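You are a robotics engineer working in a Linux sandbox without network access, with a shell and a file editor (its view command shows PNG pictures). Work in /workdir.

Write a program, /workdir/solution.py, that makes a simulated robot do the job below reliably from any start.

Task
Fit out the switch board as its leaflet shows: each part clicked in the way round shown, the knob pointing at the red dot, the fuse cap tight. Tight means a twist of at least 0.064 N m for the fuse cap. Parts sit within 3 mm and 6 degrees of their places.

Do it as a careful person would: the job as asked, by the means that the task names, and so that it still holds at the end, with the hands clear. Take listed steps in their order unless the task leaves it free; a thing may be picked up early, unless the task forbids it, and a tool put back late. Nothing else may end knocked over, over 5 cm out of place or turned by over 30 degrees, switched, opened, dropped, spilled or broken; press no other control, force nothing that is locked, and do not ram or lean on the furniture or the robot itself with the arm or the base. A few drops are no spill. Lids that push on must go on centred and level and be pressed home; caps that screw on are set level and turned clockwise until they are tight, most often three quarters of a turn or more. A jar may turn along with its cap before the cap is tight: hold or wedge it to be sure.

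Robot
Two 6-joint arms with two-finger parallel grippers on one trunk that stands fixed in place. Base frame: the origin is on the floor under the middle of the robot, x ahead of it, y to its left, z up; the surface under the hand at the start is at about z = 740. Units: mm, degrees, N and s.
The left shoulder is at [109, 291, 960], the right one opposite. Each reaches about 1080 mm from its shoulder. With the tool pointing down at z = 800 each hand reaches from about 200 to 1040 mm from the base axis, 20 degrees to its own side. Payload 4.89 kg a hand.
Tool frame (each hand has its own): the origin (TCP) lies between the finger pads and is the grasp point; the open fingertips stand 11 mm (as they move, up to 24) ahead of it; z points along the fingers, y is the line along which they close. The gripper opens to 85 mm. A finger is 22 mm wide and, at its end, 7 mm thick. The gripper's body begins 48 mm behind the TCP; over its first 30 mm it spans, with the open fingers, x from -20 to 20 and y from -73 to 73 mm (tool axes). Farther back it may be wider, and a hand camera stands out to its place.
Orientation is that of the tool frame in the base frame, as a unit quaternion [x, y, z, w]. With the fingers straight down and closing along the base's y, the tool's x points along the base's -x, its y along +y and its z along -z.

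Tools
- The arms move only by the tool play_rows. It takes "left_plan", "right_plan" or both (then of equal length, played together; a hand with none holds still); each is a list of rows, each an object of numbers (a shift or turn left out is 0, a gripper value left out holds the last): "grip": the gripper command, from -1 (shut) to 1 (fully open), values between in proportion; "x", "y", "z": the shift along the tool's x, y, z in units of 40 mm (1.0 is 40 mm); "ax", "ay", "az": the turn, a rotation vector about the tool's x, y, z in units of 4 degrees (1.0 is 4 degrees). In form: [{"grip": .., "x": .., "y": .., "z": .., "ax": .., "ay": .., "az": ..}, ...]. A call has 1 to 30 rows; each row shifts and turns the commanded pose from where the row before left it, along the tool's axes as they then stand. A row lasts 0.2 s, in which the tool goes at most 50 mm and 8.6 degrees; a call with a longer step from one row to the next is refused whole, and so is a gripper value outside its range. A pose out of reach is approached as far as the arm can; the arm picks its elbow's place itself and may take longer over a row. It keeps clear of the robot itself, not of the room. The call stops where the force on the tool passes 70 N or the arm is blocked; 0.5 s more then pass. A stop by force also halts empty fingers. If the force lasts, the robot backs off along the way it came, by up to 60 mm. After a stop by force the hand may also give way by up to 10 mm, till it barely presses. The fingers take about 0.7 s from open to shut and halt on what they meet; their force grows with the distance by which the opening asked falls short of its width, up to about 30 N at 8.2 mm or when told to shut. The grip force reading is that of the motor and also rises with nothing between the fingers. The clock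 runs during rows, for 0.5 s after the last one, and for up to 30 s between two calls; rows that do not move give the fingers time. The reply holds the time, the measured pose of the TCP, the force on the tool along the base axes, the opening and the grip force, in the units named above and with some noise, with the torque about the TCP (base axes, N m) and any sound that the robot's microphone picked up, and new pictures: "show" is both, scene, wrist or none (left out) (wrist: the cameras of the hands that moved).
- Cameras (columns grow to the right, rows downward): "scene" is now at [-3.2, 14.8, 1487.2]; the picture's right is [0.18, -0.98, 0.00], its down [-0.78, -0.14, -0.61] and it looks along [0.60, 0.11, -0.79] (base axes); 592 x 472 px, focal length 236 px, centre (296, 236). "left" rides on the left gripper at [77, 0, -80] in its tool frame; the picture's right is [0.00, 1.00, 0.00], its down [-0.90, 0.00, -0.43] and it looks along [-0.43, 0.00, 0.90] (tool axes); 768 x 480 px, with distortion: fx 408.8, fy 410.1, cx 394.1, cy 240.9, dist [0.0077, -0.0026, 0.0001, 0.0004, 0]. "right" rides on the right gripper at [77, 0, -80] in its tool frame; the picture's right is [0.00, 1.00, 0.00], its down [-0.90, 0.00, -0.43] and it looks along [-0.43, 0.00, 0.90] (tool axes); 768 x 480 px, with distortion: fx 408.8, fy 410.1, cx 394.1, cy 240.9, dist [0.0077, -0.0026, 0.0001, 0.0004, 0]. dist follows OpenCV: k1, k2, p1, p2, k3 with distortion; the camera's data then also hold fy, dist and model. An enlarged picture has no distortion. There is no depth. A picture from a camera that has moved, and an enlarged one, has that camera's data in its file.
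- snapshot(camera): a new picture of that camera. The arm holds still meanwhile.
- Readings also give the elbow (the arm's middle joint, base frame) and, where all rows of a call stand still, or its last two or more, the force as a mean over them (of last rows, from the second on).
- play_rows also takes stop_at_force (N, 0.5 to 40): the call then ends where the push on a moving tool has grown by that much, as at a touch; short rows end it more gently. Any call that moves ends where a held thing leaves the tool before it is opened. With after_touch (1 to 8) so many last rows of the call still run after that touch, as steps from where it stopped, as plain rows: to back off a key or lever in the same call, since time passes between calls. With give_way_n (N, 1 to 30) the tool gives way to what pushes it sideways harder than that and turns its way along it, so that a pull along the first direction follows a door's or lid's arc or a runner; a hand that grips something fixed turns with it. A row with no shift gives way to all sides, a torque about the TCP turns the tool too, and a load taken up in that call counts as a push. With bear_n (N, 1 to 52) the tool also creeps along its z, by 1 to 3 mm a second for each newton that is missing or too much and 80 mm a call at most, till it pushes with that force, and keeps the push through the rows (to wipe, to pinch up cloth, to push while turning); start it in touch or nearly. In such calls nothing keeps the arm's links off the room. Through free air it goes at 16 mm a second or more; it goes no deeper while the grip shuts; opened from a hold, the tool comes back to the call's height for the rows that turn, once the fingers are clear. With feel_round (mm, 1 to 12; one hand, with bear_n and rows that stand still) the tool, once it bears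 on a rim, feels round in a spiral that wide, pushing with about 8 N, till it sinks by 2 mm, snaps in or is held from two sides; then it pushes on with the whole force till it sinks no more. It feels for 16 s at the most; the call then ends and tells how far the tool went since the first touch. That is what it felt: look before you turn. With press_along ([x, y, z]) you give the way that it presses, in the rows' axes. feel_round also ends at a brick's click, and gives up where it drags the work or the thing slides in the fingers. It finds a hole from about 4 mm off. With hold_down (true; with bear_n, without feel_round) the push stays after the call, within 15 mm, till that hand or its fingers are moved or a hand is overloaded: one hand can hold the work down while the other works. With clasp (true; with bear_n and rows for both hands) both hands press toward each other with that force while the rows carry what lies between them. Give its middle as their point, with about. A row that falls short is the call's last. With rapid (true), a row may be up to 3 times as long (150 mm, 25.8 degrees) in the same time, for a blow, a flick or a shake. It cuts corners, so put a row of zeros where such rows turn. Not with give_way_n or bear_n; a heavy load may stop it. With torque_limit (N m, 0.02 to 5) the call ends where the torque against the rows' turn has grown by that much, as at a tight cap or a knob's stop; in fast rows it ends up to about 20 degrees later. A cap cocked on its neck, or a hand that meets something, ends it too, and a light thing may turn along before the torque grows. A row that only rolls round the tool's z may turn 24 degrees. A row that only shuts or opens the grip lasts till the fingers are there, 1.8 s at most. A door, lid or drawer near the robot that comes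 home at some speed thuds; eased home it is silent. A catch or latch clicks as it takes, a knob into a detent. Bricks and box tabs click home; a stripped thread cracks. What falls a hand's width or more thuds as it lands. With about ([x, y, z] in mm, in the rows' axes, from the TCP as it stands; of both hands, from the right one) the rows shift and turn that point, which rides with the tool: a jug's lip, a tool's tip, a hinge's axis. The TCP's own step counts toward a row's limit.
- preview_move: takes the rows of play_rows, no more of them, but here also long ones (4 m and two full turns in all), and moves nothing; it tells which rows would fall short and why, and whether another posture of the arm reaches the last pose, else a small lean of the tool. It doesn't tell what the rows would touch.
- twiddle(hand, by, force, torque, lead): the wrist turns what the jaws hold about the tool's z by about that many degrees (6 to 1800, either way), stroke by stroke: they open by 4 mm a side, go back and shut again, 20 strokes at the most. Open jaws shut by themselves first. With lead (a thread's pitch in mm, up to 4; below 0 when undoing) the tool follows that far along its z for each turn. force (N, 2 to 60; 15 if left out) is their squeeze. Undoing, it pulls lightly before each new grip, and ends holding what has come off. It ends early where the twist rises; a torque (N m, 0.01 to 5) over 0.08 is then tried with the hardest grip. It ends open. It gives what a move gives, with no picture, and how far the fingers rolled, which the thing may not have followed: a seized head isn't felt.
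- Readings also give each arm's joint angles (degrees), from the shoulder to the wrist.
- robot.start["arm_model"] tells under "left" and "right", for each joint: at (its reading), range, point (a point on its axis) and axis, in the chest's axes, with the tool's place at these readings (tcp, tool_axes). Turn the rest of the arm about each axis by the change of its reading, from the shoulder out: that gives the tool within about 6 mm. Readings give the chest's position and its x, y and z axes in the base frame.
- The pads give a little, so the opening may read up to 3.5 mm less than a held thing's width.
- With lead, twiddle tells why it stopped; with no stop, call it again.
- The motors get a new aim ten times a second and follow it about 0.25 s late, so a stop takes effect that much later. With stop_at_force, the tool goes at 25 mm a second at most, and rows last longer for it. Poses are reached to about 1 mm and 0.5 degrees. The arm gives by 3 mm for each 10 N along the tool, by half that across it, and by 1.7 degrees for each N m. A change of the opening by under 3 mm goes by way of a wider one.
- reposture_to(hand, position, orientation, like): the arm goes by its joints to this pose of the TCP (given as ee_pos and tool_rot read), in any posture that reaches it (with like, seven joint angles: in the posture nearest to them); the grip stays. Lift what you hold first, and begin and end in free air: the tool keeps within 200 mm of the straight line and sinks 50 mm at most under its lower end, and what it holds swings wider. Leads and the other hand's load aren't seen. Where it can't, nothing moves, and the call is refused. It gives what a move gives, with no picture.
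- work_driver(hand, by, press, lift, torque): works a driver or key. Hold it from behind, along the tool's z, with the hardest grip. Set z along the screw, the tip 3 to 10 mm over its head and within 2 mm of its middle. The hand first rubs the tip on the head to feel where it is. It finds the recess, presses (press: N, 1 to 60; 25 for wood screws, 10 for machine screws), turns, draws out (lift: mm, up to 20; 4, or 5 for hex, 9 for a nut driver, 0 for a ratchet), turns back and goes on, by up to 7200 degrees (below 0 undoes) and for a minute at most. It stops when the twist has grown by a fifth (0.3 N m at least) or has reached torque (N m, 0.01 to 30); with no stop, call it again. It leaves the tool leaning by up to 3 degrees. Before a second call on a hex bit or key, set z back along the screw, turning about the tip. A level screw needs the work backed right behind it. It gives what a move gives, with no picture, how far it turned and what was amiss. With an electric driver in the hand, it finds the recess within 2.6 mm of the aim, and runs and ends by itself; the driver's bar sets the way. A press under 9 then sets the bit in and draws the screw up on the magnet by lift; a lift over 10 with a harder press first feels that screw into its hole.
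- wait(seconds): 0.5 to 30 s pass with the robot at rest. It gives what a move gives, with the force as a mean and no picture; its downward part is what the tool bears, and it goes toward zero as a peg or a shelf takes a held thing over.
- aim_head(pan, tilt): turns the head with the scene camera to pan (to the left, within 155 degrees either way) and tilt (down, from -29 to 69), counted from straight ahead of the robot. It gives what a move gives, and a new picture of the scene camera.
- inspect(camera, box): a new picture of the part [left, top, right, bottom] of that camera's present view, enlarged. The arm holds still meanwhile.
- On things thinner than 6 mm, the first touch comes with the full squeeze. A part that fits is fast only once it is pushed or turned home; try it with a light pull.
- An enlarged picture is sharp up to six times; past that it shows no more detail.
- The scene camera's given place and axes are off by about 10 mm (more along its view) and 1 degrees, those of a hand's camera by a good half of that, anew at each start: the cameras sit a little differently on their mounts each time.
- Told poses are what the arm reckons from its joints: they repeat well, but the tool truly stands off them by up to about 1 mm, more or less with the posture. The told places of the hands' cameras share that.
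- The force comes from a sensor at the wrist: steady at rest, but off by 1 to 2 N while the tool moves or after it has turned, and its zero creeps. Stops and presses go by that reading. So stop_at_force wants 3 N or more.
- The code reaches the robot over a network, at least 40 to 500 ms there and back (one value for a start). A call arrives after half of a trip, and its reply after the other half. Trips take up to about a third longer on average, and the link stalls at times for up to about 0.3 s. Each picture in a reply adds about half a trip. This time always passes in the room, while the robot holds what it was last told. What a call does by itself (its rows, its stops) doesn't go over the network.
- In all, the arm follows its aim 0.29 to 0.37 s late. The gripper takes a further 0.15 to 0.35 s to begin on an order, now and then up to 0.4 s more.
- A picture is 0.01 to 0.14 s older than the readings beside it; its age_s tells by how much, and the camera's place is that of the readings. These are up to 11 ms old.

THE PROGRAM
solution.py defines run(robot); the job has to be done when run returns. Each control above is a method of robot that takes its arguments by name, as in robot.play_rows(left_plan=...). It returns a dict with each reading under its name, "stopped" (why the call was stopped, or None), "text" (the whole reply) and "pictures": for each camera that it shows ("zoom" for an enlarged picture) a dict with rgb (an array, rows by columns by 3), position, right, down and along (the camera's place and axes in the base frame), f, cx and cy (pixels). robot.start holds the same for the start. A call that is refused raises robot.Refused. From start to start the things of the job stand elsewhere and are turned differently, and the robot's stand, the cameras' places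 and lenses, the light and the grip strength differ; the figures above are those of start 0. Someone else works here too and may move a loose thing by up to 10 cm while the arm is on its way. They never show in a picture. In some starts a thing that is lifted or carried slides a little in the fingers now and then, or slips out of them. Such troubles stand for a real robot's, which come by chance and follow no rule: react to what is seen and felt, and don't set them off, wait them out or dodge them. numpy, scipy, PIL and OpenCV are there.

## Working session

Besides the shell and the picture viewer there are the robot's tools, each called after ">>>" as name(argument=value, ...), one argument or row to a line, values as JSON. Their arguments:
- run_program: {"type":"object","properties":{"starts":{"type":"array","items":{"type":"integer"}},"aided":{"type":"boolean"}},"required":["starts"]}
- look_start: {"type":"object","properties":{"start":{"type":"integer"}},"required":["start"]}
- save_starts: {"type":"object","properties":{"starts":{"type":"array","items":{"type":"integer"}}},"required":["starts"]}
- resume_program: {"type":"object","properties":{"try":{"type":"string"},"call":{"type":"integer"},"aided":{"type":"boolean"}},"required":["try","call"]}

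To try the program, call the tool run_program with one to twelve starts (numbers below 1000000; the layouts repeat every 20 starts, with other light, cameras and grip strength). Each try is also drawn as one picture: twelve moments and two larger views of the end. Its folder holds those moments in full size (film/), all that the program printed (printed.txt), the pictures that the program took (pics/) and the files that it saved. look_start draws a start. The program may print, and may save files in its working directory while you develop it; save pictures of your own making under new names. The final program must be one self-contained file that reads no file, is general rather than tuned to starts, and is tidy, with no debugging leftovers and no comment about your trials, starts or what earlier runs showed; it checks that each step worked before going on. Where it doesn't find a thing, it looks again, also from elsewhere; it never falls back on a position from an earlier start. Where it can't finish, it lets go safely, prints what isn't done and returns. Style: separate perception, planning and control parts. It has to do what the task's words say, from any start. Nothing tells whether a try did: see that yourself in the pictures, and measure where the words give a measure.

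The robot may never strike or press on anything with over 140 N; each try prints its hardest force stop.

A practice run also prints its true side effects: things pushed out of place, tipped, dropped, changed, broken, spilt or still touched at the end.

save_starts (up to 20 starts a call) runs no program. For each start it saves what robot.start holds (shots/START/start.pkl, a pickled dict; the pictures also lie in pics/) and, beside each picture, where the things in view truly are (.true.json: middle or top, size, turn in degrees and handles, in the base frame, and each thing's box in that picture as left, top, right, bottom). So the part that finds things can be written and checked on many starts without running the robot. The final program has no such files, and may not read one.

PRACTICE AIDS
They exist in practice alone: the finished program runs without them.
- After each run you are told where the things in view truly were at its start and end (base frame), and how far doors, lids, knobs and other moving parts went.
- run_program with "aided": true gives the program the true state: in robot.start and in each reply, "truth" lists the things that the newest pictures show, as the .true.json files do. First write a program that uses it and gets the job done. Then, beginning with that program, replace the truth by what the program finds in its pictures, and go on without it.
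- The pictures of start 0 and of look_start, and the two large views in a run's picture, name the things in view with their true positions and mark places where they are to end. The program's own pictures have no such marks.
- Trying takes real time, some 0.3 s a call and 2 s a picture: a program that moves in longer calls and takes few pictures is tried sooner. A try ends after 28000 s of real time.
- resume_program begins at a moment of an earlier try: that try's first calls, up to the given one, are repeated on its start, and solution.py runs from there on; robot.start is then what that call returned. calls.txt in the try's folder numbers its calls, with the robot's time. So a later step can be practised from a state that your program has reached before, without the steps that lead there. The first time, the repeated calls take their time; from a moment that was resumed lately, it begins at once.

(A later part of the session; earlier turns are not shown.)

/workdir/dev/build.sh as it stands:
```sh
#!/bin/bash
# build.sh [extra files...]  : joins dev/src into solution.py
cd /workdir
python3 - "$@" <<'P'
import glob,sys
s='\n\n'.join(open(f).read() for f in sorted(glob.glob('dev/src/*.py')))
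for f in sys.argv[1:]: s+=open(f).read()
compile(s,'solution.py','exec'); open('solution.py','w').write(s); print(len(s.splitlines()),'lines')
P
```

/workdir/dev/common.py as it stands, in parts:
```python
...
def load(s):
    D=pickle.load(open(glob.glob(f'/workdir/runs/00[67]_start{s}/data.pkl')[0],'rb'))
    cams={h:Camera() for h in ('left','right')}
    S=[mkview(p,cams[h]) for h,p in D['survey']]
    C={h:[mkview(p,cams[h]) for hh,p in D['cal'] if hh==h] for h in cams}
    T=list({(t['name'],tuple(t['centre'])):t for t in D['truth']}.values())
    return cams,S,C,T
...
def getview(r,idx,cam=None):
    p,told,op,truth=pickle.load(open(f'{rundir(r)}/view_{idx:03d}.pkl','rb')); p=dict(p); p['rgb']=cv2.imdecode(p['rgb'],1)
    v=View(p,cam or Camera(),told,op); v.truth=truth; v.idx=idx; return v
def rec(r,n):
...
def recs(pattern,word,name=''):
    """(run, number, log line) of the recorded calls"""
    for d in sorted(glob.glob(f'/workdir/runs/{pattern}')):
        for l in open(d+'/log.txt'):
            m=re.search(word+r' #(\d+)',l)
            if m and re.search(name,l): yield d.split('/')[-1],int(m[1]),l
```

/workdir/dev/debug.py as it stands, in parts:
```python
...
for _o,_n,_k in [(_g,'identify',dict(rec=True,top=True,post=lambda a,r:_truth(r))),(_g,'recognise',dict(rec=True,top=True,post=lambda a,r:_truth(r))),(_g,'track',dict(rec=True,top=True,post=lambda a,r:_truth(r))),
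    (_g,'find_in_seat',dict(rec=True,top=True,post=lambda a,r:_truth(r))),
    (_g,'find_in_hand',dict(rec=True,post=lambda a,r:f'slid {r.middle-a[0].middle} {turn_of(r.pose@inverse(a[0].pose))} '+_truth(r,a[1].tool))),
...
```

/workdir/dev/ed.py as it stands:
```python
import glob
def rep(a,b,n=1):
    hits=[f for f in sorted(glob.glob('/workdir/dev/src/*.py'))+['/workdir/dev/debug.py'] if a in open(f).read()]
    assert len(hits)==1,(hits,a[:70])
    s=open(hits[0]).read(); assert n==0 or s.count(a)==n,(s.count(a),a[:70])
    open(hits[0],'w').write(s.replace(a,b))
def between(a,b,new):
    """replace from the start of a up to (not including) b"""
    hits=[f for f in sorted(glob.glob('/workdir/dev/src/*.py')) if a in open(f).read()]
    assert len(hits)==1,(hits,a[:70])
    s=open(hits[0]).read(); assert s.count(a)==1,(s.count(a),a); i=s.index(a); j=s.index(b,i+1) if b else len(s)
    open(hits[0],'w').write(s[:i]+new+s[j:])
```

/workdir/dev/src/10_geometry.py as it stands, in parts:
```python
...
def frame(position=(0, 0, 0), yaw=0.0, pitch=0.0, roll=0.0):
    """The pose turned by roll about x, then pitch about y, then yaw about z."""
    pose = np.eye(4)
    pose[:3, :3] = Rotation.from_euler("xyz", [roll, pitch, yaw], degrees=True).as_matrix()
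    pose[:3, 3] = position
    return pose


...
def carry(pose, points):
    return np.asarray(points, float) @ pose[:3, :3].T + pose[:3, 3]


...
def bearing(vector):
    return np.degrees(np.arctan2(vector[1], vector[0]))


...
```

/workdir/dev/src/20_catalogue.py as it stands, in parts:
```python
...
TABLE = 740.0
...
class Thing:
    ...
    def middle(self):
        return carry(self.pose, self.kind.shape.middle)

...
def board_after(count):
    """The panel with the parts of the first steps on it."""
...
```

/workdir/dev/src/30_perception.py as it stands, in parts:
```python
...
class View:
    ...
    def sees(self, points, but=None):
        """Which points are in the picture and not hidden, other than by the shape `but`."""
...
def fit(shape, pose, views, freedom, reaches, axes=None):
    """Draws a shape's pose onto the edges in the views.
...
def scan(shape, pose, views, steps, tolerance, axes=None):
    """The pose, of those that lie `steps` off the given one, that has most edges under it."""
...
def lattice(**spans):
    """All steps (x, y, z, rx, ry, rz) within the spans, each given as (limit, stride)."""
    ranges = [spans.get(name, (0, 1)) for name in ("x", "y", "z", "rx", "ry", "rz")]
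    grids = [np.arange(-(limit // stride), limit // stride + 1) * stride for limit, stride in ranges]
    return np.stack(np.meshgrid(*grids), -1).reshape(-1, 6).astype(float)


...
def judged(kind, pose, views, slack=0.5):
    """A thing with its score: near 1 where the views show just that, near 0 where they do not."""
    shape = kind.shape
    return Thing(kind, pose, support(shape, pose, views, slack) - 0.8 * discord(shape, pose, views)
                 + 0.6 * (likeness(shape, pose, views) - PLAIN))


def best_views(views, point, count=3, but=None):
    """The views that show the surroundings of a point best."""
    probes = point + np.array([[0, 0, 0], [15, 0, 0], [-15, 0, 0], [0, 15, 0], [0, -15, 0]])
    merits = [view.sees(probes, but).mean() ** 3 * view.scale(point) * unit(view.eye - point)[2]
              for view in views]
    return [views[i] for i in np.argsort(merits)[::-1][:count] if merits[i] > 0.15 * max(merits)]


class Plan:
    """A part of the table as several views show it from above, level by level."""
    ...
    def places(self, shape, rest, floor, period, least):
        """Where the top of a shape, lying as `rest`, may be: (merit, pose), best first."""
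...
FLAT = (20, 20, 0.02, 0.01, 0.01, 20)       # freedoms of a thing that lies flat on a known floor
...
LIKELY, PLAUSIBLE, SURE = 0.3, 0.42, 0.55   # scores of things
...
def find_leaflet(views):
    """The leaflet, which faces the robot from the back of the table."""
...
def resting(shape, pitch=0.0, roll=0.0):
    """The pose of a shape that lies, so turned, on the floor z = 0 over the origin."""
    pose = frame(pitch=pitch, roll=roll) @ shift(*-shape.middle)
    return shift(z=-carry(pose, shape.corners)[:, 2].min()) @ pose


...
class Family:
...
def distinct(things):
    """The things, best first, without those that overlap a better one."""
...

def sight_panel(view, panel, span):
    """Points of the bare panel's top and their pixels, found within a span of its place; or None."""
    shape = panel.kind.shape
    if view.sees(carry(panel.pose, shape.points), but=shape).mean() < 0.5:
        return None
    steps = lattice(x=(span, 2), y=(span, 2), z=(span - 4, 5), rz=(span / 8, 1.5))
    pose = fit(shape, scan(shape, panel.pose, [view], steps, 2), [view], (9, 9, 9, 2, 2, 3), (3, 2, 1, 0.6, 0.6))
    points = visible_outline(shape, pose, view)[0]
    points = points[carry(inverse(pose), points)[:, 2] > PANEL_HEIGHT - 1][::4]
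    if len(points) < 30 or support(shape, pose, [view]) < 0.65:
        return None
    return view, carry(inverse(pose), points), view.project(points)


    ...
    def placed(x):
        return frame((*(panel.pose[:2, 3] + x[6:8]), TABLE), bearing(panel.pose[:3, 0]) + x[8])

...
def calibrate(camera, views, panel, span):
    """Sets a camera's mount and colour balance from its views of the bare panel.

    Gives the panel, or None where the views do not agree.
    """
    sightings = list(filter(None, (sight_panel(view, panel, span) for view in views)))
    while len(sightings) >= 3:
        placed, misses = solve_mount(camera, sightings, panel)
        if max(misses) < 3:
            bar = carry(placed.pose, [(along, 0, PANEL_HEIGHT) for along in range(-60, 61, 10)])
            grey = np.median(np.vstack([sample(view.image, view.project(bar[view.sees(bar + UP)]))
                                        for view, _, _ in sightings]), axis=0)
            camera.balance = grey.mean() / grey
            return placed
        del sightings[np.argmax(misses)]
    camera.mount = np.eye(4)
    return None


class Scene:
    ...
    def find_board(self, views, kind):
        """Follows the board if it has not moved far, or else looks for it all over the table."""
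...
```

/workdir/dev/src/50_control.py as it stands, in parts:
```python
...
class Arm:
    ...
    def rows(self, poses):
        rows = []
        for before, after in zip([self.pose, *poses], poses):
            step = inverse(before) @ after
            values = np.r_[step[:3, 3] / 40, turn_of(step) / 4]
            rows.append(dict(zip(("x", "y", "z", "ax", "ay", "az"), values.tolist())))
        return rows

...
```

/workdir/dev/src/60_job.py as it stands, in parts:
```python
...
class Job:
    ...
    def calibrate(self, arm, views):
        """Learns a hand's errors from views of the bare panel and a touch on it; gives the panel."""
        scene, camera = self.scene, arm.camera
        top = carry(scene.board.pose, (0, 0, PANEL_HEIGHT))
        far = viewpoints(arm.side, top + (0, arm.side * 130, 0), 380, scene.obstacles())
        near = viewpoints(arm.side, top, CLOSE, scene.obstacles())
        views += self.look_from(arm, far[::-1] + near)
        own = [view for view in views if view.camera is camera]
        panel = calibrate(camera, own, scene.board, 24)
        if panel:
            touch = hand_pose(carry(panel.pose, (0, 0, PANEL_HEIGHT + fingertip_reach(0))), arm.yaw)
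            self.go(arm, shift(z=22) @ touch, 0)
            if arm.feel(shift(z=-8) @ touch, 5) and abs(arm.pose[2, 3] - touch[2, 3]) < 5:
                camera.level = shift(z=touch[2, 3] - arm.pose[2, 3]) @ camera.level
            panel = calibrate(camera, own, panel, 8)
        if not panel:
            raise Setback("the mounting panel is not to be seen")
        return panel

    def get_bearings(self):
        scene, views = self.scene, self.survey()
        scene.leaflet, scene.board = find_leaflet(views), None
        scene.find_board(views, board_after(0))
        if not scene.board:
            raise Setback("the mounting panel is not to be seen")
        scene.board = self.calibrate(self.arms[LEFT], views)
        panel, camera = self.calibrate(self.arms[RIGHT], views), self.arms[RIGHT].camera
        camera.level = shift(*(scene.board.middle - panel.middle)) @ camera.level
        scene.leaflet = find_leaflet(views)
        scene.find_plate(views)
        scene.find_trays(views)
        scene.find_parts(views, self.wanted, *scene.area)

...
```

View /workdir/dev/m.png

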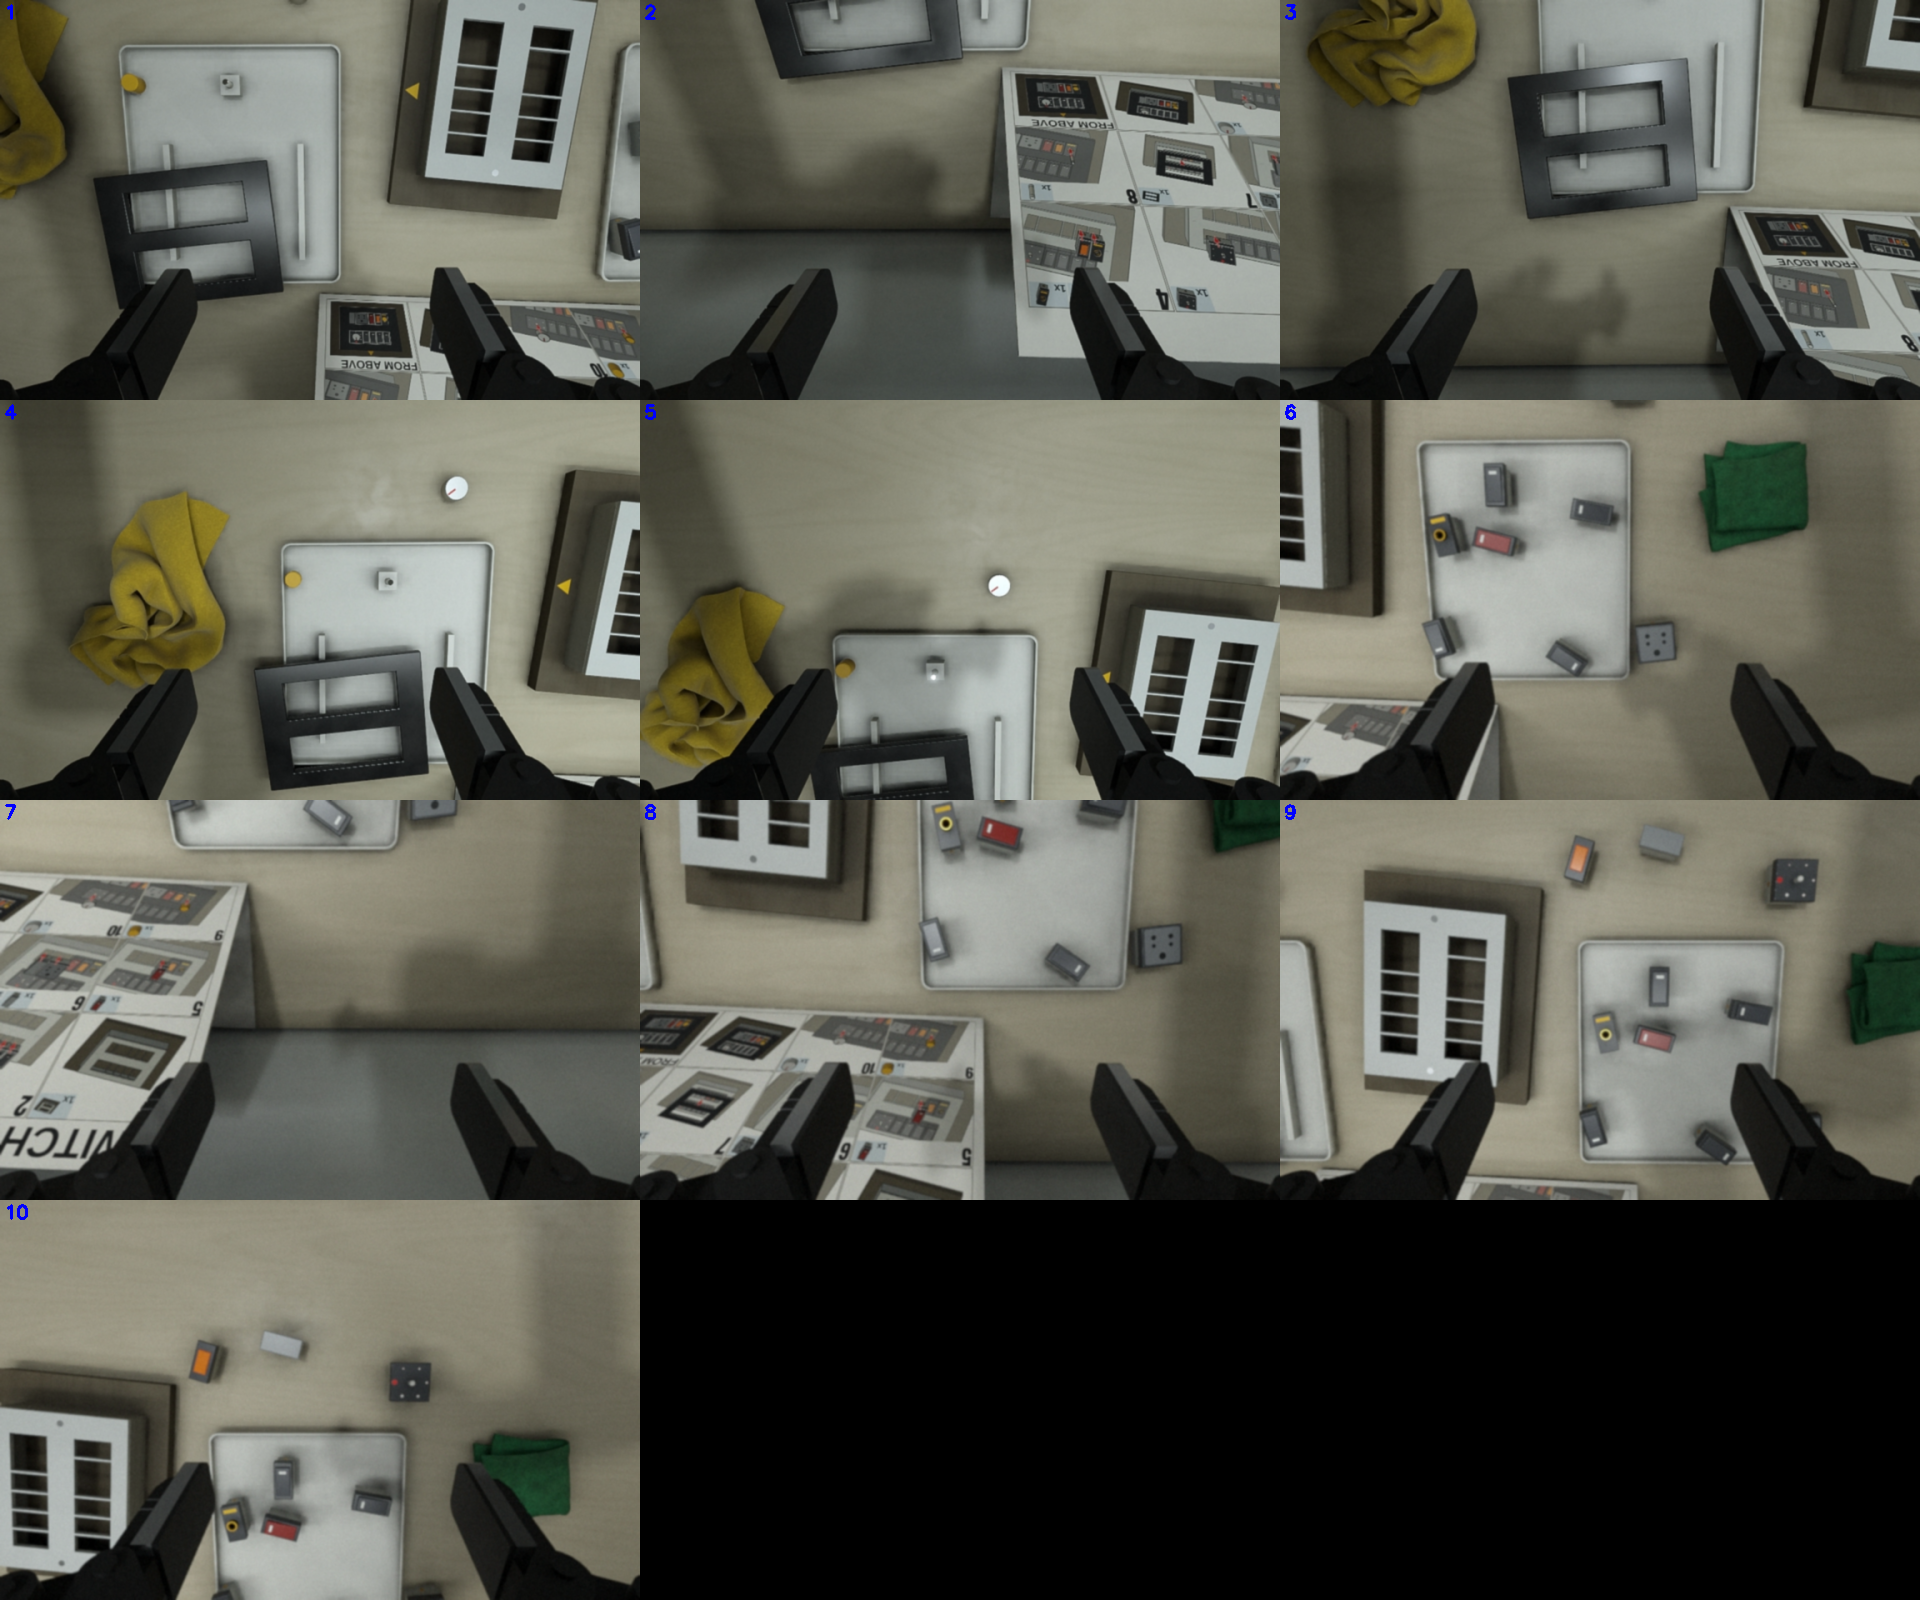

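```bash
cd /workdir && cat > dev/t11.py <<'P'
exec(open('/workdir/dev/common.py').read())
LOOSE=(20,20,15,2,2,20)
def test(name,views,low,high):
    kind=board_after(0); shape=kind.shape
    for v in views: v.covers=[]
    plan=Plan(views,low,high,4); rows=[]
    for m,pose in plan.places(shape,resting(shape),TABLE,180,0.05)[:5]:
        vs=best_views(plan.views,carry(pose,shape.middle),4,but=shape)
        for turn in (0,180):
            p=pose@frame(yaw=turn)
            f=fit(shape,p,vs,FLAT,(9,6,4,2.5,1.5)); a=judged(kind,f,vs,2).score
            v=max(views,key=lambda v:v.sees(carry(p,shape.points)).mean())
            g=scan(shape,p,[v],lattice(x=(24,3),y=(24,3),rz=(4,2)),3)
            g=fit(shape,g,[v],LOOSE,(6,4,2.5,1.5)); b=judged(kind,g,[v],2).score
            rows.append((b,a,m))
    rows.sort(reverse=True); print(name,np.round(rows[0],2),np.round(rows[1],2),np.round(rows[2],2),'joint max',round(max(r[1] for r in rows),2))
for d in sorted(glob.glob('/workdir/runs/02[2]_*'))+sorted(glob.glob('/workdir/runs/01[78]_*')):
    r=d.split('/')[-1]; test(r,[getview(r,i) for i in range(1,11)],(280,-650),(1100,650))
for s in range(0,20):
    try: cams,S,C,T=load(s)
    except IndexError: continue
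    test(s,S,(280,-650),(1100,650))
P
python3 dev/t11.py
```

```text
022_start20 [0.93 0.15 0.3 ] [ 0.93 -0.2   0.17] [0.93 0.17 0.31] joint max 0.17
022_start21 [1.07 0.49 0.49] [1.07 0.09 0.4 ] [0.96 0.41 0.49] joint max 0.49
022_start23 [0.96 0.1  0.37] [0.96 0.42 0.43] [0.96 0.31 0.34] joint max 0.42
022_start27 [ 0.99 -0.04  0.3 ] [0.97 0.48 0.41] [ 0.97 -0.08  0.34] joint max 0.48
017_start21 [1.07 0.55 0.49] [1.07 0.09 0.41] [0.96 0.47 0.49] joint max 0.55
018_start20 [ 0.93 -0.2   0.17] [0.93 0.17 0.31] [ 0.93 -0.2   0.19] joint max 0.17
018_start22 [1.03 0.51 0.33] [1.03 0.07 0.25] [0.96 0.05 0.25] joint max 0.51
018_start23 [0.97 0.32 0.33] [0.97 0.4  0.43] [0.97 0.07 0.37] joint max 0.4
018_start24 [0.99 0.78 0.48] [0.99 0.26 0.39] [0.96 0.24 0.33] joint max 0.78
018_start25 [1.01 0.02 0.2 ] [1.01 0.38 0.33] [1.   0.03 0.25] joint max 0.38
018_start27 [ 0.99 -0.05  0.3 ] [ 0.99 -0.07  0.32] [0.97 0.49 0.41] joint max 0.49
018_start29 [1.1  0.22 0.35] [1.1  0.64 0.46] [1.1  0.22 0.31] joint max 0.64
018_start30 [0.97 0.72 0.4 ] [0.97 0.08 0.32] [0.87 0.09 0.32] joint max 0.72
```

```bash
cd /workdir && python3 - <<'P'
exec(open('dev/ed.py').read())
rep('''def sight_panel(view, panel, span):''','''def find_panel(plan):
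    """About where the bare panel stands, or None; it needs no calibrated camera."""
    kind, shape, found = board_after(0), board_after(0).shape, []
    for (_, pose), turn in itertools.product(plan.places(shape, resting(shape), TABLE, 180, 0.05)[:4], (0, 180)):
        views = [max(plan.views, key=lambda view: view.sees(carry(pose, shape.points), but=shape).mean())]
        pose = scan(shape, pose @ frame(yaw=turn), views, lattice(x=(24, 3), y=(24, 3), rz=(4, 2)), 3)
        found.append(judged(kind, fit(shape, pose, views, (20, 20, 15, 2, 2, 20), (6, 4, 2.5, 1.5)), views, 2))
    for panel in distinct(found)[:1]:
        if panel.score > SURE:
            return Thing(kind, frame((*panel.middle[:2], TABLE), bearing(panel.pose[:3, 0])))
    return None


def sight_panel(view, panel, span):''')
rep('''            camera.balance = grey.mean() / grey
            return placed
''','''            camera.balance = grey.mean() / grey
            return distinct([judged(panel.kind, placed.pose @ frame(yaw=turn), views) for turn in (0, 180)])[0]
''')
rep('''        panel = calibrate(camera, own, scene.board, 24)
        if panel:''','''        panel = calibrate(camera, own, find_panel(Plan(own, *scene.area, 4)) or scene.board, 24)
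        if panel:''')
rep('''        scene.leaflet, scene.board = find_leaflet(views), None
        scene.find_board(views, board_after(0))
''','''        scene.leaflet = find_leaflet(views)
        scene.board = find_panel(Plan(views, *scene.area, 4))
''')
rep("(_g,'find_in_seat',","(_g,'find_panel',{}),(_g,'find_in_seat',")
P
cat > dev/t11.py <<'P'
exec(open('/workdir/dev/common.py').read())
for r,n,l in recs('022_*','calibrate','24\) ->'):
    cam,views,panel,span=rec(r,n)
    for v in views: v.camera=cam
    t=time.time(); p=find_panel(Plan(views,(280,-650),(1100,650),4))
    q=calibrate(cam,views,Thing(p.kind,p.pose@frame(yaw=180)),24)
    print(r,p.pose[:2,3],round(bearing(p.pose[:3,0])),q.pose[:2,3],round(bearing(q.pose[:3,0]),1),[round(judged(q.kind,q.pose@frame(yaw=t),views).score,2) for t in (0,180)],cam.mount[:3,3],l[l.find('->'):][20:100],round(time.time()-t,1))
P
python3 dev/t11.py; dev/build.sh dev/debug.py
```

```text
022_start20 [545.6   71.14] 174 [548.96  69.01] 174.4 [np.float64(0.88), np.float64(0.78)] [-0.59  2.02 -5.86] 548.9  69.  740. ] y-185.6 t0.0 s1.00> [-0.6  2.  -5.8] [ 0.3 -0.5  0. ] lev 0.0 4.5
022_start20 [545.41  62.89] 175 [549.24  68.25] 174.3 [np.float64(0.91), np.float64(0.83)] [ 5.5   0.4  -8.74] 549.2  68.3 740. ] y-185.7 t0.0 s1.00> [ 5.4  0.3 -8.8] [0.3 0.  0.5] lev 0.0 cp 4.9
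022_start21 [674.83  10.07] -93 [676.99   6.13] -93.3 [np.float64(0.89), np.float64(0.78)] [-2.21 -0.97 -0.27] 677.    6.1 740. ] y-93.3 t0.0 s1.00> [-2.2 -0.9 -0.3] [ 0.2 -0.3  0.3] lev 0.0  4.1
022_start21 [677.85   9.91] -93 [677.03   6.05] -93.2 [np.float64(0.9), np.float64(0.79)] [-5.35  0.05 10.88] 677.   6. 740.] y-93.2 t0.0 s1.00> [-5.3 -0.  10.9] [-0.3  0.4 -0.3] lev 0.0 cpu 4.1
022_start23 [701.21  19.23] -89 [704.57  11.31] -89.6 [np.float64(0.89), np.float64(0.79)] [-6.47 -7.89 -6.72] 704.6  11.3 740. ] y-89.7 t0.0 s1.00> [-6.5 -7.9 -6.8] [-0.5  0.   0.2] lev 0.0  4.2
022_start23 [701.99   7.29] -89 [704.16  11.07] -89.6 [np.float64(0.91), np.float64(0.8)] [ 2.45  0.57 -9.36] 704.2  11.1 740. ] y-89.6 t0.0 s1.00> [ 2.6  0.6 -9.5] [0.3 0.1 0.1] lev 0.0 cpu 4.3
022_start27 [723.51  71.4 ] -92 [723.71  71.43] -91.5 [np.float64(0.87), np.float64(0.77)] [ 1.43 -2.44 16.1 ] 723.7  71.4 740. ] y-91.5 t0.0 s1.00> [ 1.4 -2.5 16.1] [-0.2 -0.2 -0.2] lev 0.0  4.2
022_start27 [723.15  67.95] -91 [724.02  70.26] -91.7 [np.float64(0.86), np.float64(0.77)] [  2.31   2.05 -12.95] 724.   70.2 740. ] y-91.7 t0.0 s1.00> [  2.3   2.  -13. ] [ 0.5 -0.2  1. ] lev 0 3.8
2018 lines/workdir/dev/t11.py:2: SyntaxWarning: invalid escape sequence '\)'
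  for r,n,l in recs('022_*','calibrate','24\) ->'):
```

>>> run_program(
  starts=[24,26,28,31,34,36,38,39],
  aided=true,
)

```text
start 24: the program ran to its end; ended at 713 s after 347 calls; force stops 0; side effects: none; picture: runs/023_start24/film.png
truly, at the start (base frame, mm): mounting panel middle [764.0, -45.0, 768.0], turned -85.0 degrees; white fuse middle [633.0, -325.0, 760.0], turned -90.0 degrees; light switch middle [604.0, 314.0, 762.0], turned -5.0 degrees; light switch middle [530.0, 221.0, 758.0], turned -82.0 degrees; light switch middle [724.0, 267.0, 762.0], turned -90.0 degrees; light switch middle [705.0, 159.0, 762.0], turned -108.0 degrees; fan regulator middle [526.0, 124.0, 760.0], turned 79.0 degrees; fuse holder middle [820.0, 150.0, 763.0], turned 112.0 degrees; indicator lamp middle [919.0, 215.0, 757.0], turned 51.0 degrees; power switch middle [748.0, 222.0, 762.0], turned -78.0 degrees; socket module middle [591.0, 55.0, 756.0], turned -76.0 degrees; blank module middle [637.0, 202.0, 760.0], turned 74.0 degrees; fuse cap middle [544.0, -430.0, 749.0], turned -92.0 degrees; face plate middle [768.0, -325.0, 760.0], turned -90.0 degrees; regulator knob middle [539.0, -186.0, 747.0], turned -100.0 degrees; white parts tray middle [728.0, -325.0, 749.0], turned -90.0 degrees
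truly, at the end (base frame, mm): mounting panel middle [764.0, -45.0, 768.0], turned -86.0 degrees; light switch middle [800.0, -54.0, 793.0], turned -86.0 degrees; light switch middle [798.0, -31.0, 793.0], turned -86.0 degrees; light switch middle [797.0, -9.0, 793.0], turned -86.0 degrees; light switch middle [795.0, 13.0, 793.0], turned -86.0 degrees; fan regulator middle [802.0, -87.0, 795.0], turned -85.0 degrees; fuse holder middle [725.0, 8.0, 794.0], turned -86.0 degrees; indicator lamp middle [727.0, -14.0, 792.0], turned 94.0 degrees; power switch middle [729.0, -37.0, 793.0], turned -86.0 degrees; socket module middle [731.0, -71.0, 791.0], turned -86.0 degrees; blank module middle [734.0, -104.0, 791.0], turned 94.0 degrees; fuse cap middle [725.0, 8.0, 816.0], turned 87.0 degrees; face plate middle [764.0, -45.0, 801.0], turned -86.0 degrees; regulator knob middle [802.0, -87.0, 815.0], turned -86.0 degrees; yellow cloth middle [669.0, -601.0, 759.0], its own corners [[765.0, -675.0, 741.0], [721.0, -581.0, 741.0], [555.0, -510.0, 741.0], [694.0, -597.0, 787.0]], 27% lying open; green duster middle [648.0, 504.0, 753.0], its own corners [[602.0, 444.0, 746.0], [615.0, 452.0, 753.0], [589.0, 469.0, 747.0], [645.0, 437.0, 753.0]], 29% lying open

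start 26: the program ran to its end; ended at 3064 s after 1101 calls; force stops 0; side effects: none; picture: runs/023_start26/film.png
truly, at the start (base frame, mm): mounting panel middle [640.0, 63.0, 768.0], turned -88.0 degrees; white fuse middle [530.0, -215.0, 760.0], turned -96.0 degrees; light switch middle [518.0, 424.0, 762.0], turned -177.0 degrees; light switch middle [540.0, 313.0, 762.0], turned -90.0 degrees; light switch middle [624.0, 367.0, 762.0], turned -90.0 degrees; light switch middle [624.0, 260.0, 762.0], turned -90.0 degrees; fan regulator middle [710.0, 385.0, 764.0], turned -90.0 degrees; fuse holder middle [635.0, 413.0, 763.0], turned -106.0 degrees; indicator lamp middle [432.0, 255.0, 757.0], turned -40.0 degrees; power switch middle [624.0, 313.0, 762.0], turned -90.0 degrees; socket module middle [710.0, 295.0, 760.0], turned -90.0 degrees; blank module middle [660.0, 519.0, 756.0], turned 50.0 degrees; fuse cap middle [494.0, -318.0, 753.0], turned 82.0 degrees; face plate middle [644.0, -197.0, 757.0], turned -98.0 degrees; regulator knob middle [515.0, -136.0, 751.0], turned 27.0 degrees; white parts tray middle [625.0, -225.0, 749.0], turned -96.0 degrees
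truly, at the end (base frame, mm): mounting panel middle [640.0, 63.0, 768.0], turned -88.0 degrees; light switch middle [675.0, 53.0, 793.0], turned -88.0 degrees; light switch middle [674.0, 98.0, 793.0], turned -88.0 degrees; light switch middle [675.0, 76.0, 793.0], turned -88.0 degrees; light switch middle [673.0, 121.0, 793.0], turned -88.0 degrees; fan regulator middle [676.0, 20.0, 795.0], turned -88.0 degrees; fuse holder middle [603.0, 118.0, 794.0], turned -88.0 degrees; indicator lamp middle [604.0, 96.0, 792.0], turned -88.0 degrees; power switch middle [605.0, 73.0, 793.0], turned -88.0 degrees; socket module middle [710.0, 295.0, 760.0], turned -90.0 degrees; blank module middle [424.0, -53.0, 756.0], turned 1.0 degrees; fuse cap middle [494.0, -318.0, 753.0], turned 82.0 degrees; face plate middle [644.0, -197.0, 757.0], turned -98.0 degrees; regulator knob middle [515.0, -136.0, 751.0], turned 27.0 degrees; green duster middle [548.0, 604.0, 753.0], its own corners [[502.0, 544.0, 746.0], [515.0, 552.0, 753.0], [489.0, 569.0, 747.0], [545.0, 537.0, 753.0]], 29% lying open; yellow cloth middle [568.0, -502.0, 759.0], its own corners [[665.0, -576.0, 741.0], [621.0, -481.0, 741.0], [455.0, -411.0, 741.0], [594.0, -498.0, 787.0]], 27% lying open
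Stopped because the blank module cannot be got hold of. Not fitted: blank module, socket module, face plate, fuse, fuse cap, regulator knob.

start 28: the program ran to its end; ended at 674 s after 352 calls; force stops 0; side effects: none; picture: runs/023_start28/film.png
truly, at the start (base frame, mm): mounting panel middle [732.0, 7.0, 768.0], turned -93.0 degrees; white fuse middle [633.0, -275.0, 760.0], turned -90.0 degrees; light switch middle [640.0, 370.0, 762.0], turned -90.0 degrees; light switch middle [638.0, 281.0, 762.0], turned 25.0 degrees; light switch middle [750.0, 316.0, 762.0], turned -5.0 degrees; light switch middle [783.0, 200.0, 762.0], turned 157.0 degrees; fan regulator middle [656.0, 443.0, 760.0], turned -138.0 degrees; fuse holder middle [995.0, 268.0, 759.0], turned 174.0 degrees; indicator lamp middle [475.0, 151.0, 757.0], turned -92.0 degrees; power switch middle [724.0, 263.0, 762.0], turned -90.0 degrees; socket module middle [525.0, 340.0, 756.0], turned 172.0 degrees; blank module middle [554.0, 166.0, 756.0], turned -33.0 degrees; fuse cap middle [534.0, -366.0, 749.0], turned 126.0 degrees; face plate middle [842.0, -334.0, 760.0], turned -150.0 degrees; regulator knob middle [492.0, -134.0, 747.0], turned 163.0 degrees; green duster middle [648.0, 554.0, 753.0], its own corners [[602.0, 494.0, 746.0], [615.0, 502.0, 753.0], [589.0, 519.0, 747.0], [645.0, 487.0, 753.0]], 29% lying open
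truly, at the end (base frame, mm): mounting panel middle [732.0, 7.0, 768.0], turned -93.0 degrees; light switch middle [767.0, -6.0, 793.0], turned -93.0 degrees; light switch middle [769.0, 39.0, 793.0], turned -93.0 degrees; light switch middle [768.0, 17.0, 793.0], turned -93.0 degrees; light switch middle [770.0, 62.0, 793.0], turned -93.0 degrees; fan regulator middle [765.0, -39.0, 795.0], turned -93.0 degrees; fuse holder middle [700.0, 65.0, 794.0], turned -93.0 degrees; indicator lamp middle [699.0, 43.0, 792.0], turned -93.0 degrees; power switch middle [698.0, 20.0, 793.0], turned -93.0 degrees; socket module middle [696.0, -13.0, 791.0], turned -92.0 degrees; blank module middle [695.0, -47.0, 791.0], turned -93.0 degrees; fuse cap middle [700.0, 65.0, 816.0], turned -49.0 degrees; face plate middle [732.0, 7.0, 801.0], turned -92.0 degrees; regulator knob middle [765.0, -39.0, 815.0], turned -93.0 degrees; green duster middle [648.0, 554.0, 753.0], its own corners [[602.0, 494.0, 746.0], [615.0, 502.0, 753.0], [589.0, 519.0, 747.0], [645.0, 487.0, 753.0]], 29% lying open; yellow cloth middle [668.0, -552.0, 759.0], its own corners [[765.0, -626.0, 741.0], [721.0, -531.0, 741.0], [555.0, -461.0, 741.0], [694.0, -548.0, 787.0]], 27% lying open

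start 31: the program ran to its end; ended at 804 s after 382 calls; force stops 0; side effects: none; picture: runs/023_start31/film.png
truly, at the start (base frame, mm): mounting panel middle [531.0, 18.0, 768.0], turned -172.0 degrees; white fuse middle [533.0, -275.0, 760.0], turned -90.0 degrees; light switch middle [533.0, 442.0, 751.0], turned 86.0 degrees; light switch middle [460.0, 329.0, 758.0], turned -175.0 degrees; light switch middle [591.0, 319.0, 762.0], turned -172.0 degrees; light switch middle [604.0, 198.0, 762.0], turned -96.0 degrees; fan regulator middle [645.0, 444.0, 760.0], turned 11.0 degrees; fuse holder middle [723.0, 28.0, 759.0], turned 69.0 degrees; indicator lamp middle [647.0, 344.0, 761.0], turned -132.0 degrees; power switch middle [624.0, 263.0, 762.0], turned -90.0 degrees; socket module middle [873.0, 317.0, 756.0], turned -65.0 degrees; blank module middle [676.0, 237.0, 760.0], turned -172.0 degrees; fuse cap middle [514.0, -425.0, 749.0], turned 14.0 degrees; face plate middle [643.0, -288.0, 760.0], turned -89.0 degrees; regulator knob middle [512.0, -233.0, 751.0], turned 121.0 degrees; white parts tray middle [628.0, 290.0, 747.0], turned -90.0 degrees
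truly, at the end (base frame, mm): mounting panel middle [530.0, 18.0, 768.0], turned -172.0 degrees; light switch middle [524.0, -18.0, 793.0], turned -172.0 degrees; light switch middle [546.0, -15.0, 793.0], turned -172.0 degrees; light switch middle [568.0, -12.0, 793.0], turned -172.0 degrees; light switch middle [591.0, -9.0, 793.0], turned -172.0 degrees; fan regulator middle [490.0, -22.0, 795.0], turned -172.0 degrees; fuse holder middle [581.0, 61.0, 794.0], turned -172.0 degrees; indicator lamp middle [559.0, 57.0, 792.0], turned -172.0 degrees; power switch middle [536.0, 54.0, 793.0], turned -172.0 degrees; socket module middle [503.0, 50.0, 791.0], turned -171.0 degrees; blank module middle [470.0, 45.0, 791.0], turned -172.0 degrees; fuse cap middle [581.0, 61.0, 816.0], turned -172.0 degrees; face plate middle [530.0, 18.0, 801.0], turned -172.0 degrees; regulator knob middle [490.0, -22.0, 815.0], turned -172.0 degrees; green duster middle [548.0, 554.0, 753.0], its own corners [[502.0, 494.0, 746.0], [515.0, 502.0, 753.0], [489.0, 519.0, 747.0], [545.0, 487.0, 753.0]], 29% lying open; yellow cloth middle [568.0, -552.0, 759.0], its own corners [[665.0, -626.0, 741.0], [621.0, -531.0, 741.0], [455.0, -461.0, 741.0], [594.0, -548.0, 787.0]], 27% lying open

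start 34: the program ran to its end; ended at 757 s after 386 calls; force stops 0; side effects: none; picture: runs/023_start34/film.png
truly, at the start (base frame, mm): mounting panel middle [736.0, -74.0, 768.0], turned -1.0 degrees; white fuse middle [633.0, -325.0, 760.0], turned -90.0 degrees; light switch middle [625.0, 311.0, 762.0], turned 52.0 degrees; light switch middle [537.0, 211.0, 758.0], turned -61.0 degrees; light switch middle [724.0, 267.0, 762.0], turned -90.0 degrees; light switch middle [724.0, 160.0, 762.0], turned -90.0 degrees; fan regulator middle [441.0, 291.0, 760.0], turned 118.0 degrees; fuse holder middle [565.0, -74.0, 759.0], turned 176.0 degrees; indicator lamp middle [724.0, 81.0, 751.0], turned 107.0 degrees; power switch middle [713.0, 211.0, 762.0], turned 172.0 degrees; socket module middle [520.0, 98.0, 756.0], turned -94.0 degrees; blank module middle [761.0, 392.0, 756.0], turned 57.0 degrees; fuse cap middle [595.0, -474.0, 749.0], turned -6.0 degrees; face plate middle [795.0, -386.0, 760.0], turned -77.0 degrees; regulator knob middle [502.0, -237.0, 747.0], turned -29.0 degrees; white parts tray middle [728.0, 240.0, 747.0], turned -90.0 degrees
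truly, at the end (base frame, mm): mounting panel middle [735.0, -74.0, 768.0], turned -1.0 degrees; light switch middle [747.0, -39.0, 793.0], turned -1.0 degrees; light switch middle [725.0, -38.0, 793.0], turned -1.0 degrees; light switch middle [702.0, -38.0, 793.0], turned -1.0 degrees; light switch middle [680.0, -38.0, 793.0], turned -1.0 degrees; fan regulator middle [781.0, -39.0, 795.0], turned -1.0 degrees; fuse holder middle [679.0, -108.0, 794.0], turned -1.0 degrees; indicator lamp middle [701.0, -109.0, 792.0], turned -1.0 degrees; power switch middle [724.0, -108.0, 793.0], turned -1.0 degrees; socket module middle [757.0, -109.0, 791.0], turned 0.0 degrees; blank module middle [791.0, -110.0, 791.0], turned -1.0 degrees; fuse cap middle [679.0, -108.0, 816.0], turned 174.0 degrees; face plate middle [735.0, -74.0, 801.0], turned -1.0 degrees; regulator knob middle [781.0, -39.0, 815.0], turned -2.0 degrees; yellow cloth middle [668.0, -602.0, 759.0], its own corners [[765.0, -676.0, 741.0], [721.0, -581.0, 741.0], [555.0, -511.0, 741.0], [694.0, -598.0, 787.0]], 27% lying open; green duster middle [648.0, 504.0, 753.0], its own corners [[602.0, 444.0, 746.0], [615.0, 452.0, 753.0], [589.0, 469.0, 747.0], [645.0, 437.0, 753.0]], 29% lying open

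start 36: the program ran to its end; ended at 756 s after 323 calls; force stops 0; side effects: none; picture: runs/023_start36/film.png
truly, at the start (base frame, mm): mounting panel middle [757.0, 5.0, 768.0], turned 20.0 degrees; white fuse middle [683.0, -275.0, 760.0], turned -90.0 degrees; light switch middle [717.0, 369.0, 762.0], turned 167.0 degrees; light switch middle [690.0, 263.0, 762.0], turned -90.0 degrees; light switch middle [774.0, 317.0, 762.0], turned -90.0 degrees; light switch middle [787.0, 213.0, 762.0], turned -116.0 degrees; fan regulator middle [875.0, 314.0, 764.0], turned 79.0 degrees; fuse holder middle [581.0, 205.0, 759.0], turned -121.0 degrees; indicator lamp middle [662.0, 377.0, 761.0], turned -165.0 degrees; power switch middle [774.0, 263.0, 762.0], turned -90.0 degrees; socket module middle [860.0, 245.0, 760.0], turned -90.0 degrees; blank module middle [1028.0, 274.0, 756.0], turned -103.0 degrees; fuse cap middle [699.0, -380.0, 753.0], turned 127.0 degrees; face plate middle [818.0, -275.0, 760.0], turned -90.0 degrees; regulator knob middle [592.0, -211.0, 747.0], turned -78.0 degrees; white parts tray middle [778.0, -275.0, 749.0], turned -90.0 degrees
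truly, at the end (base frame, mm): mounting panel middle [757.0, 5.0, 768.0], turned 20.0 degrees; light switch middle [756.0, 42.0, 793.0], turned 20.0 degrees; light switch middle [714.0, 26.0, 793.0], turned 20.0 degrees; light switch middle [735.0, 34.0, 793.0], turned 20.0 degrees; light switch middle [692.0, 19.0, 793.0], turned 19.0 degrees; fan regulator middle [787.0, 53.0, 795.0], turned 20.0 degrees; fuse holder middle [716.0, -47.0, 794.0], turned 20.0 degrees; indicator lamp middle [737.0, -40.0, 792.0], turned -159.0 degrees; power switch middle [759.0, -32.0, 793.0], turned 20.0 degrees; socket module middle [790.0, -20.0, 791.0], turned 20.0 degrees; blank module middle [822.0, -9.0, 791.0], turned -160.0 degrees; fuse cap middle [716.0, -47.0, 816.0], turned -53.0 degrees; face plate middle [757.0, 5.0, 801.0], turned -160.0 degrees; regulator knob middle [787.0, 53.0, 815.0], turned 20.0 degrees; green duster middle [698.0, 554.0, 753.0], its own corners [[652.0, 494.0, 746.0], [665.0, 502.0, 753.0], [639.0, 519.0, 747.0], [695.0, 487.0, 753.0]], 29% lying open; yellow cloth middle [718.0, -552.0, 759.0], its own corners [[815.0, -626.0, 741.0], [771.0, -531.0, 741.0], [605.0, -461.0, 741.0], [744.0, -548.0, 787.0]], 27% lying open

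start 38: the program ran to its end; ended at 3579 s after 1956 calls; force stops 0; side effects: none; picture: runs/023_start38/film.png
truly, at the start (base frame, mm): mounting panel middle [628.0, 60.0, 768.0], turned -90.0 degrees; white fuse middle [533.0, -225.0, 760.0], turned -90.0 degrees; light switch middle [369.0, 388.0, 758.0], turned -153.0 degrees; light switch middle [381.0, 329.0, 758.0], turned -110.0 degrees; light switch middle [624.0, 367.0, 762.0], turned -90.0 degrees; light switch middle [598.0, 250.0, 762.0], turned 96.0 degrees; fan regulator middle [732.0, 382.0, 764.0], turned -23.0 degrees; fuse holder middle [764.0, 28.0, 759.0], turned -177.0 degrees; indicator lamp middle [531.0, 286.0, 761.0], turned -1.0 degrees; power switch middle [624.0, 313.0, 762.0], turned -90.0 degrees; socket module middle [482.0, 174.0, 756.0], turned 4.0 degrees; blank module middle [653.0, 493.0, 756.0], turned 14.0 degrees; fuse cap middle [325.0, -285.0, 749.0], turned -110.0 degrees; face plate middle [668.0, -225.0, 760.0], turned -90.0 degrees; regulator knob middle [549.0, -126.0, 751.0], turned -61.0 degrees; white parts tray middle [628.0, 340.0, 747.0], turned -90.0 degrees
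truly, at the end (base frame, mm): mounting panel middle [628.0, 60.0, 768.0], turned -90.0 degrees; light switch middle [369.0, 388.0, 758.0], turned -153.0 degrees; light switch middle [663.0, 71.0, 793.0], turned -90.0 degrees; light switch middle [663.0, 94.0, 793.0], turned -90.0 degrees; light switch middle [663.0, 116.0, 793.0], turned -90.0 degrees; fan regulator middle [732.0, 382.0, 764.0], turned -23.0 degrees; fuse holder middle [764.0, 28.0, 759.0], turned -177.0 degrees; indicator lamp middle [531.0, 286.0, 761.0], turned -1.0 degrees; power switch middle [624.0, 313.0, 762.0], turned -90.0 degrees; socket module middle [482.0, 174.0, 756.0], turned 4.0 degrees; blank module middle [653.0, 493.0, 756.0], turned 14.0 degrees; fuse cap middle [325.0, -285.0, 749.0], turned -110.0 degrees; face plate middle [668.0, -225.0, 760.0], turned -90.0 degrees; regulator knob middle [549.0, -126.0, 751.0], turned -61.0 degrees; green duster middle [548.0, 604.0, 753.0], its own corners [[502.0, 544.0, 746.0], [515.0, 552.0, 753.0], [489.0, 569.0, 747.0], [545.0, 537.0, 753.0]], 29% lying open; yellow cloth middle [568.0, -502.0, 759.0], its own corners [[665.0, -576.0, 741.0], [621.0, -481.0, 741.0], [455.0, -411.0, 741.0], [594.0, -498.0, 787.0]], 27% lying open
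Stopped because the light switch cannot be got hold of. Not fitted: light switch, fan regulator, indicator lamp, fuse holder, power switch, blank module, socket module, face plate, fuse, fuse cap, regulator knob.

start 39: the program ran to its end; ended at 690 s after 351 calls; force stops 0; side effects: none; picture: runs/023_start39/film.png
truly, at the start (base frame, mm): mounting panel middle [666.0, 50.0, 768.0], turned -92.0 degrees; white fuse middle [583.0, -225.0, 760.0], turned -90.0 degrees; light switch middle [446.0, 327.0, 758.0], turned 6.0 degrees; light switch middle [493.0, 308.0, 751.0], turned 43.0 degrees; light switch middle [674.0, 367.0, 762.0], turned -90.0 degrees; light switch middle [702.0, 247.0, 762.0], turned -163.0 degrees; fan regulator middle [784.0, 526.0, 760.0], turned 10.0 degrees; fuse holder middle [812.0, 147.0, 759.0], turned -174.0 degrees; indicator lamp middle [423.0, 455.0, 757.0], turned 113.0 degrees; power switch middle [648.0, 320.0, 762.0], turned 44.0 degrees; socket module middle [456.0, 186.0, 756.0], turned -110.0 degrees; blank module middle [850.0, 353.0, 756.0], turned -179.0 degrees; fuse cap middle [556.0, -296.0, 753.0], turned -65.0 degrees; face plate middle [718.0, -225.0, 760.0], turned -90.0 degrees; regulator knob middle [580.0, -125.0, 751.0], turned 98.0 degrees; white parts tray middle [678.0, 340.0, 747.0], turned -90.0 degrees
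truly, at the end (base frame, mm): mounting panel middle [666.0, 50.0, 768.0], turned -92.0 degrees; light switch middle [702.0, 60.0, 793.0], turned -92.0 degrees; light switch middle [701.0, 37.0, 793.0], turned -92.0 degrees; light switch middle [703.0, 82.0, 793.0], turned -92.0 degrees; light switch middle [703.0, 105.0, 793.0], turned -92.0 degrees; fan regulator middle [699.0, 4.0, 795.0], turned -92.0 degrees; fuse holder middle [633.0, 107.0, 794.0], turned -92.0 degrees; indicator lamp middle [633.0, 85.0, 792.0], turned 88.0 degrees; power switch middle [632.0, 62.0, 793.0], turned -92.0 degrees; socket module middle [630.0, 29.0, 791.0], turned -92.0 degrees; blank module middle [629.0, -5.0, 791.0], turned 88.0 degrees; fuse cap middle [633.0, 108.0, 816.0], turned 117.0 degrees; face plate middle [666.0, 50.0, 801.0], turned -92.0 degrees; regulator knob middle [699.0, 4.0, 815.0], turned -91.0 degrees; green duster middle [598.0, 604.0, 753.0], its own corners [[552.0, 544.0, 746.0], [565.0, 552.0, 753.0], [539.0, 569.0, 747.0], [595.0, 537.0, 753.0]], 29% lying open; yellow cloth middle [618.0, -502.0, 759.0], its own corners [[715.0, -576.0, 741.0], [671.0, -481.0, 741.0], [505.0, -411.0, 741.0], [644.0, -498.0, 787.0]], 27% lying open
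```

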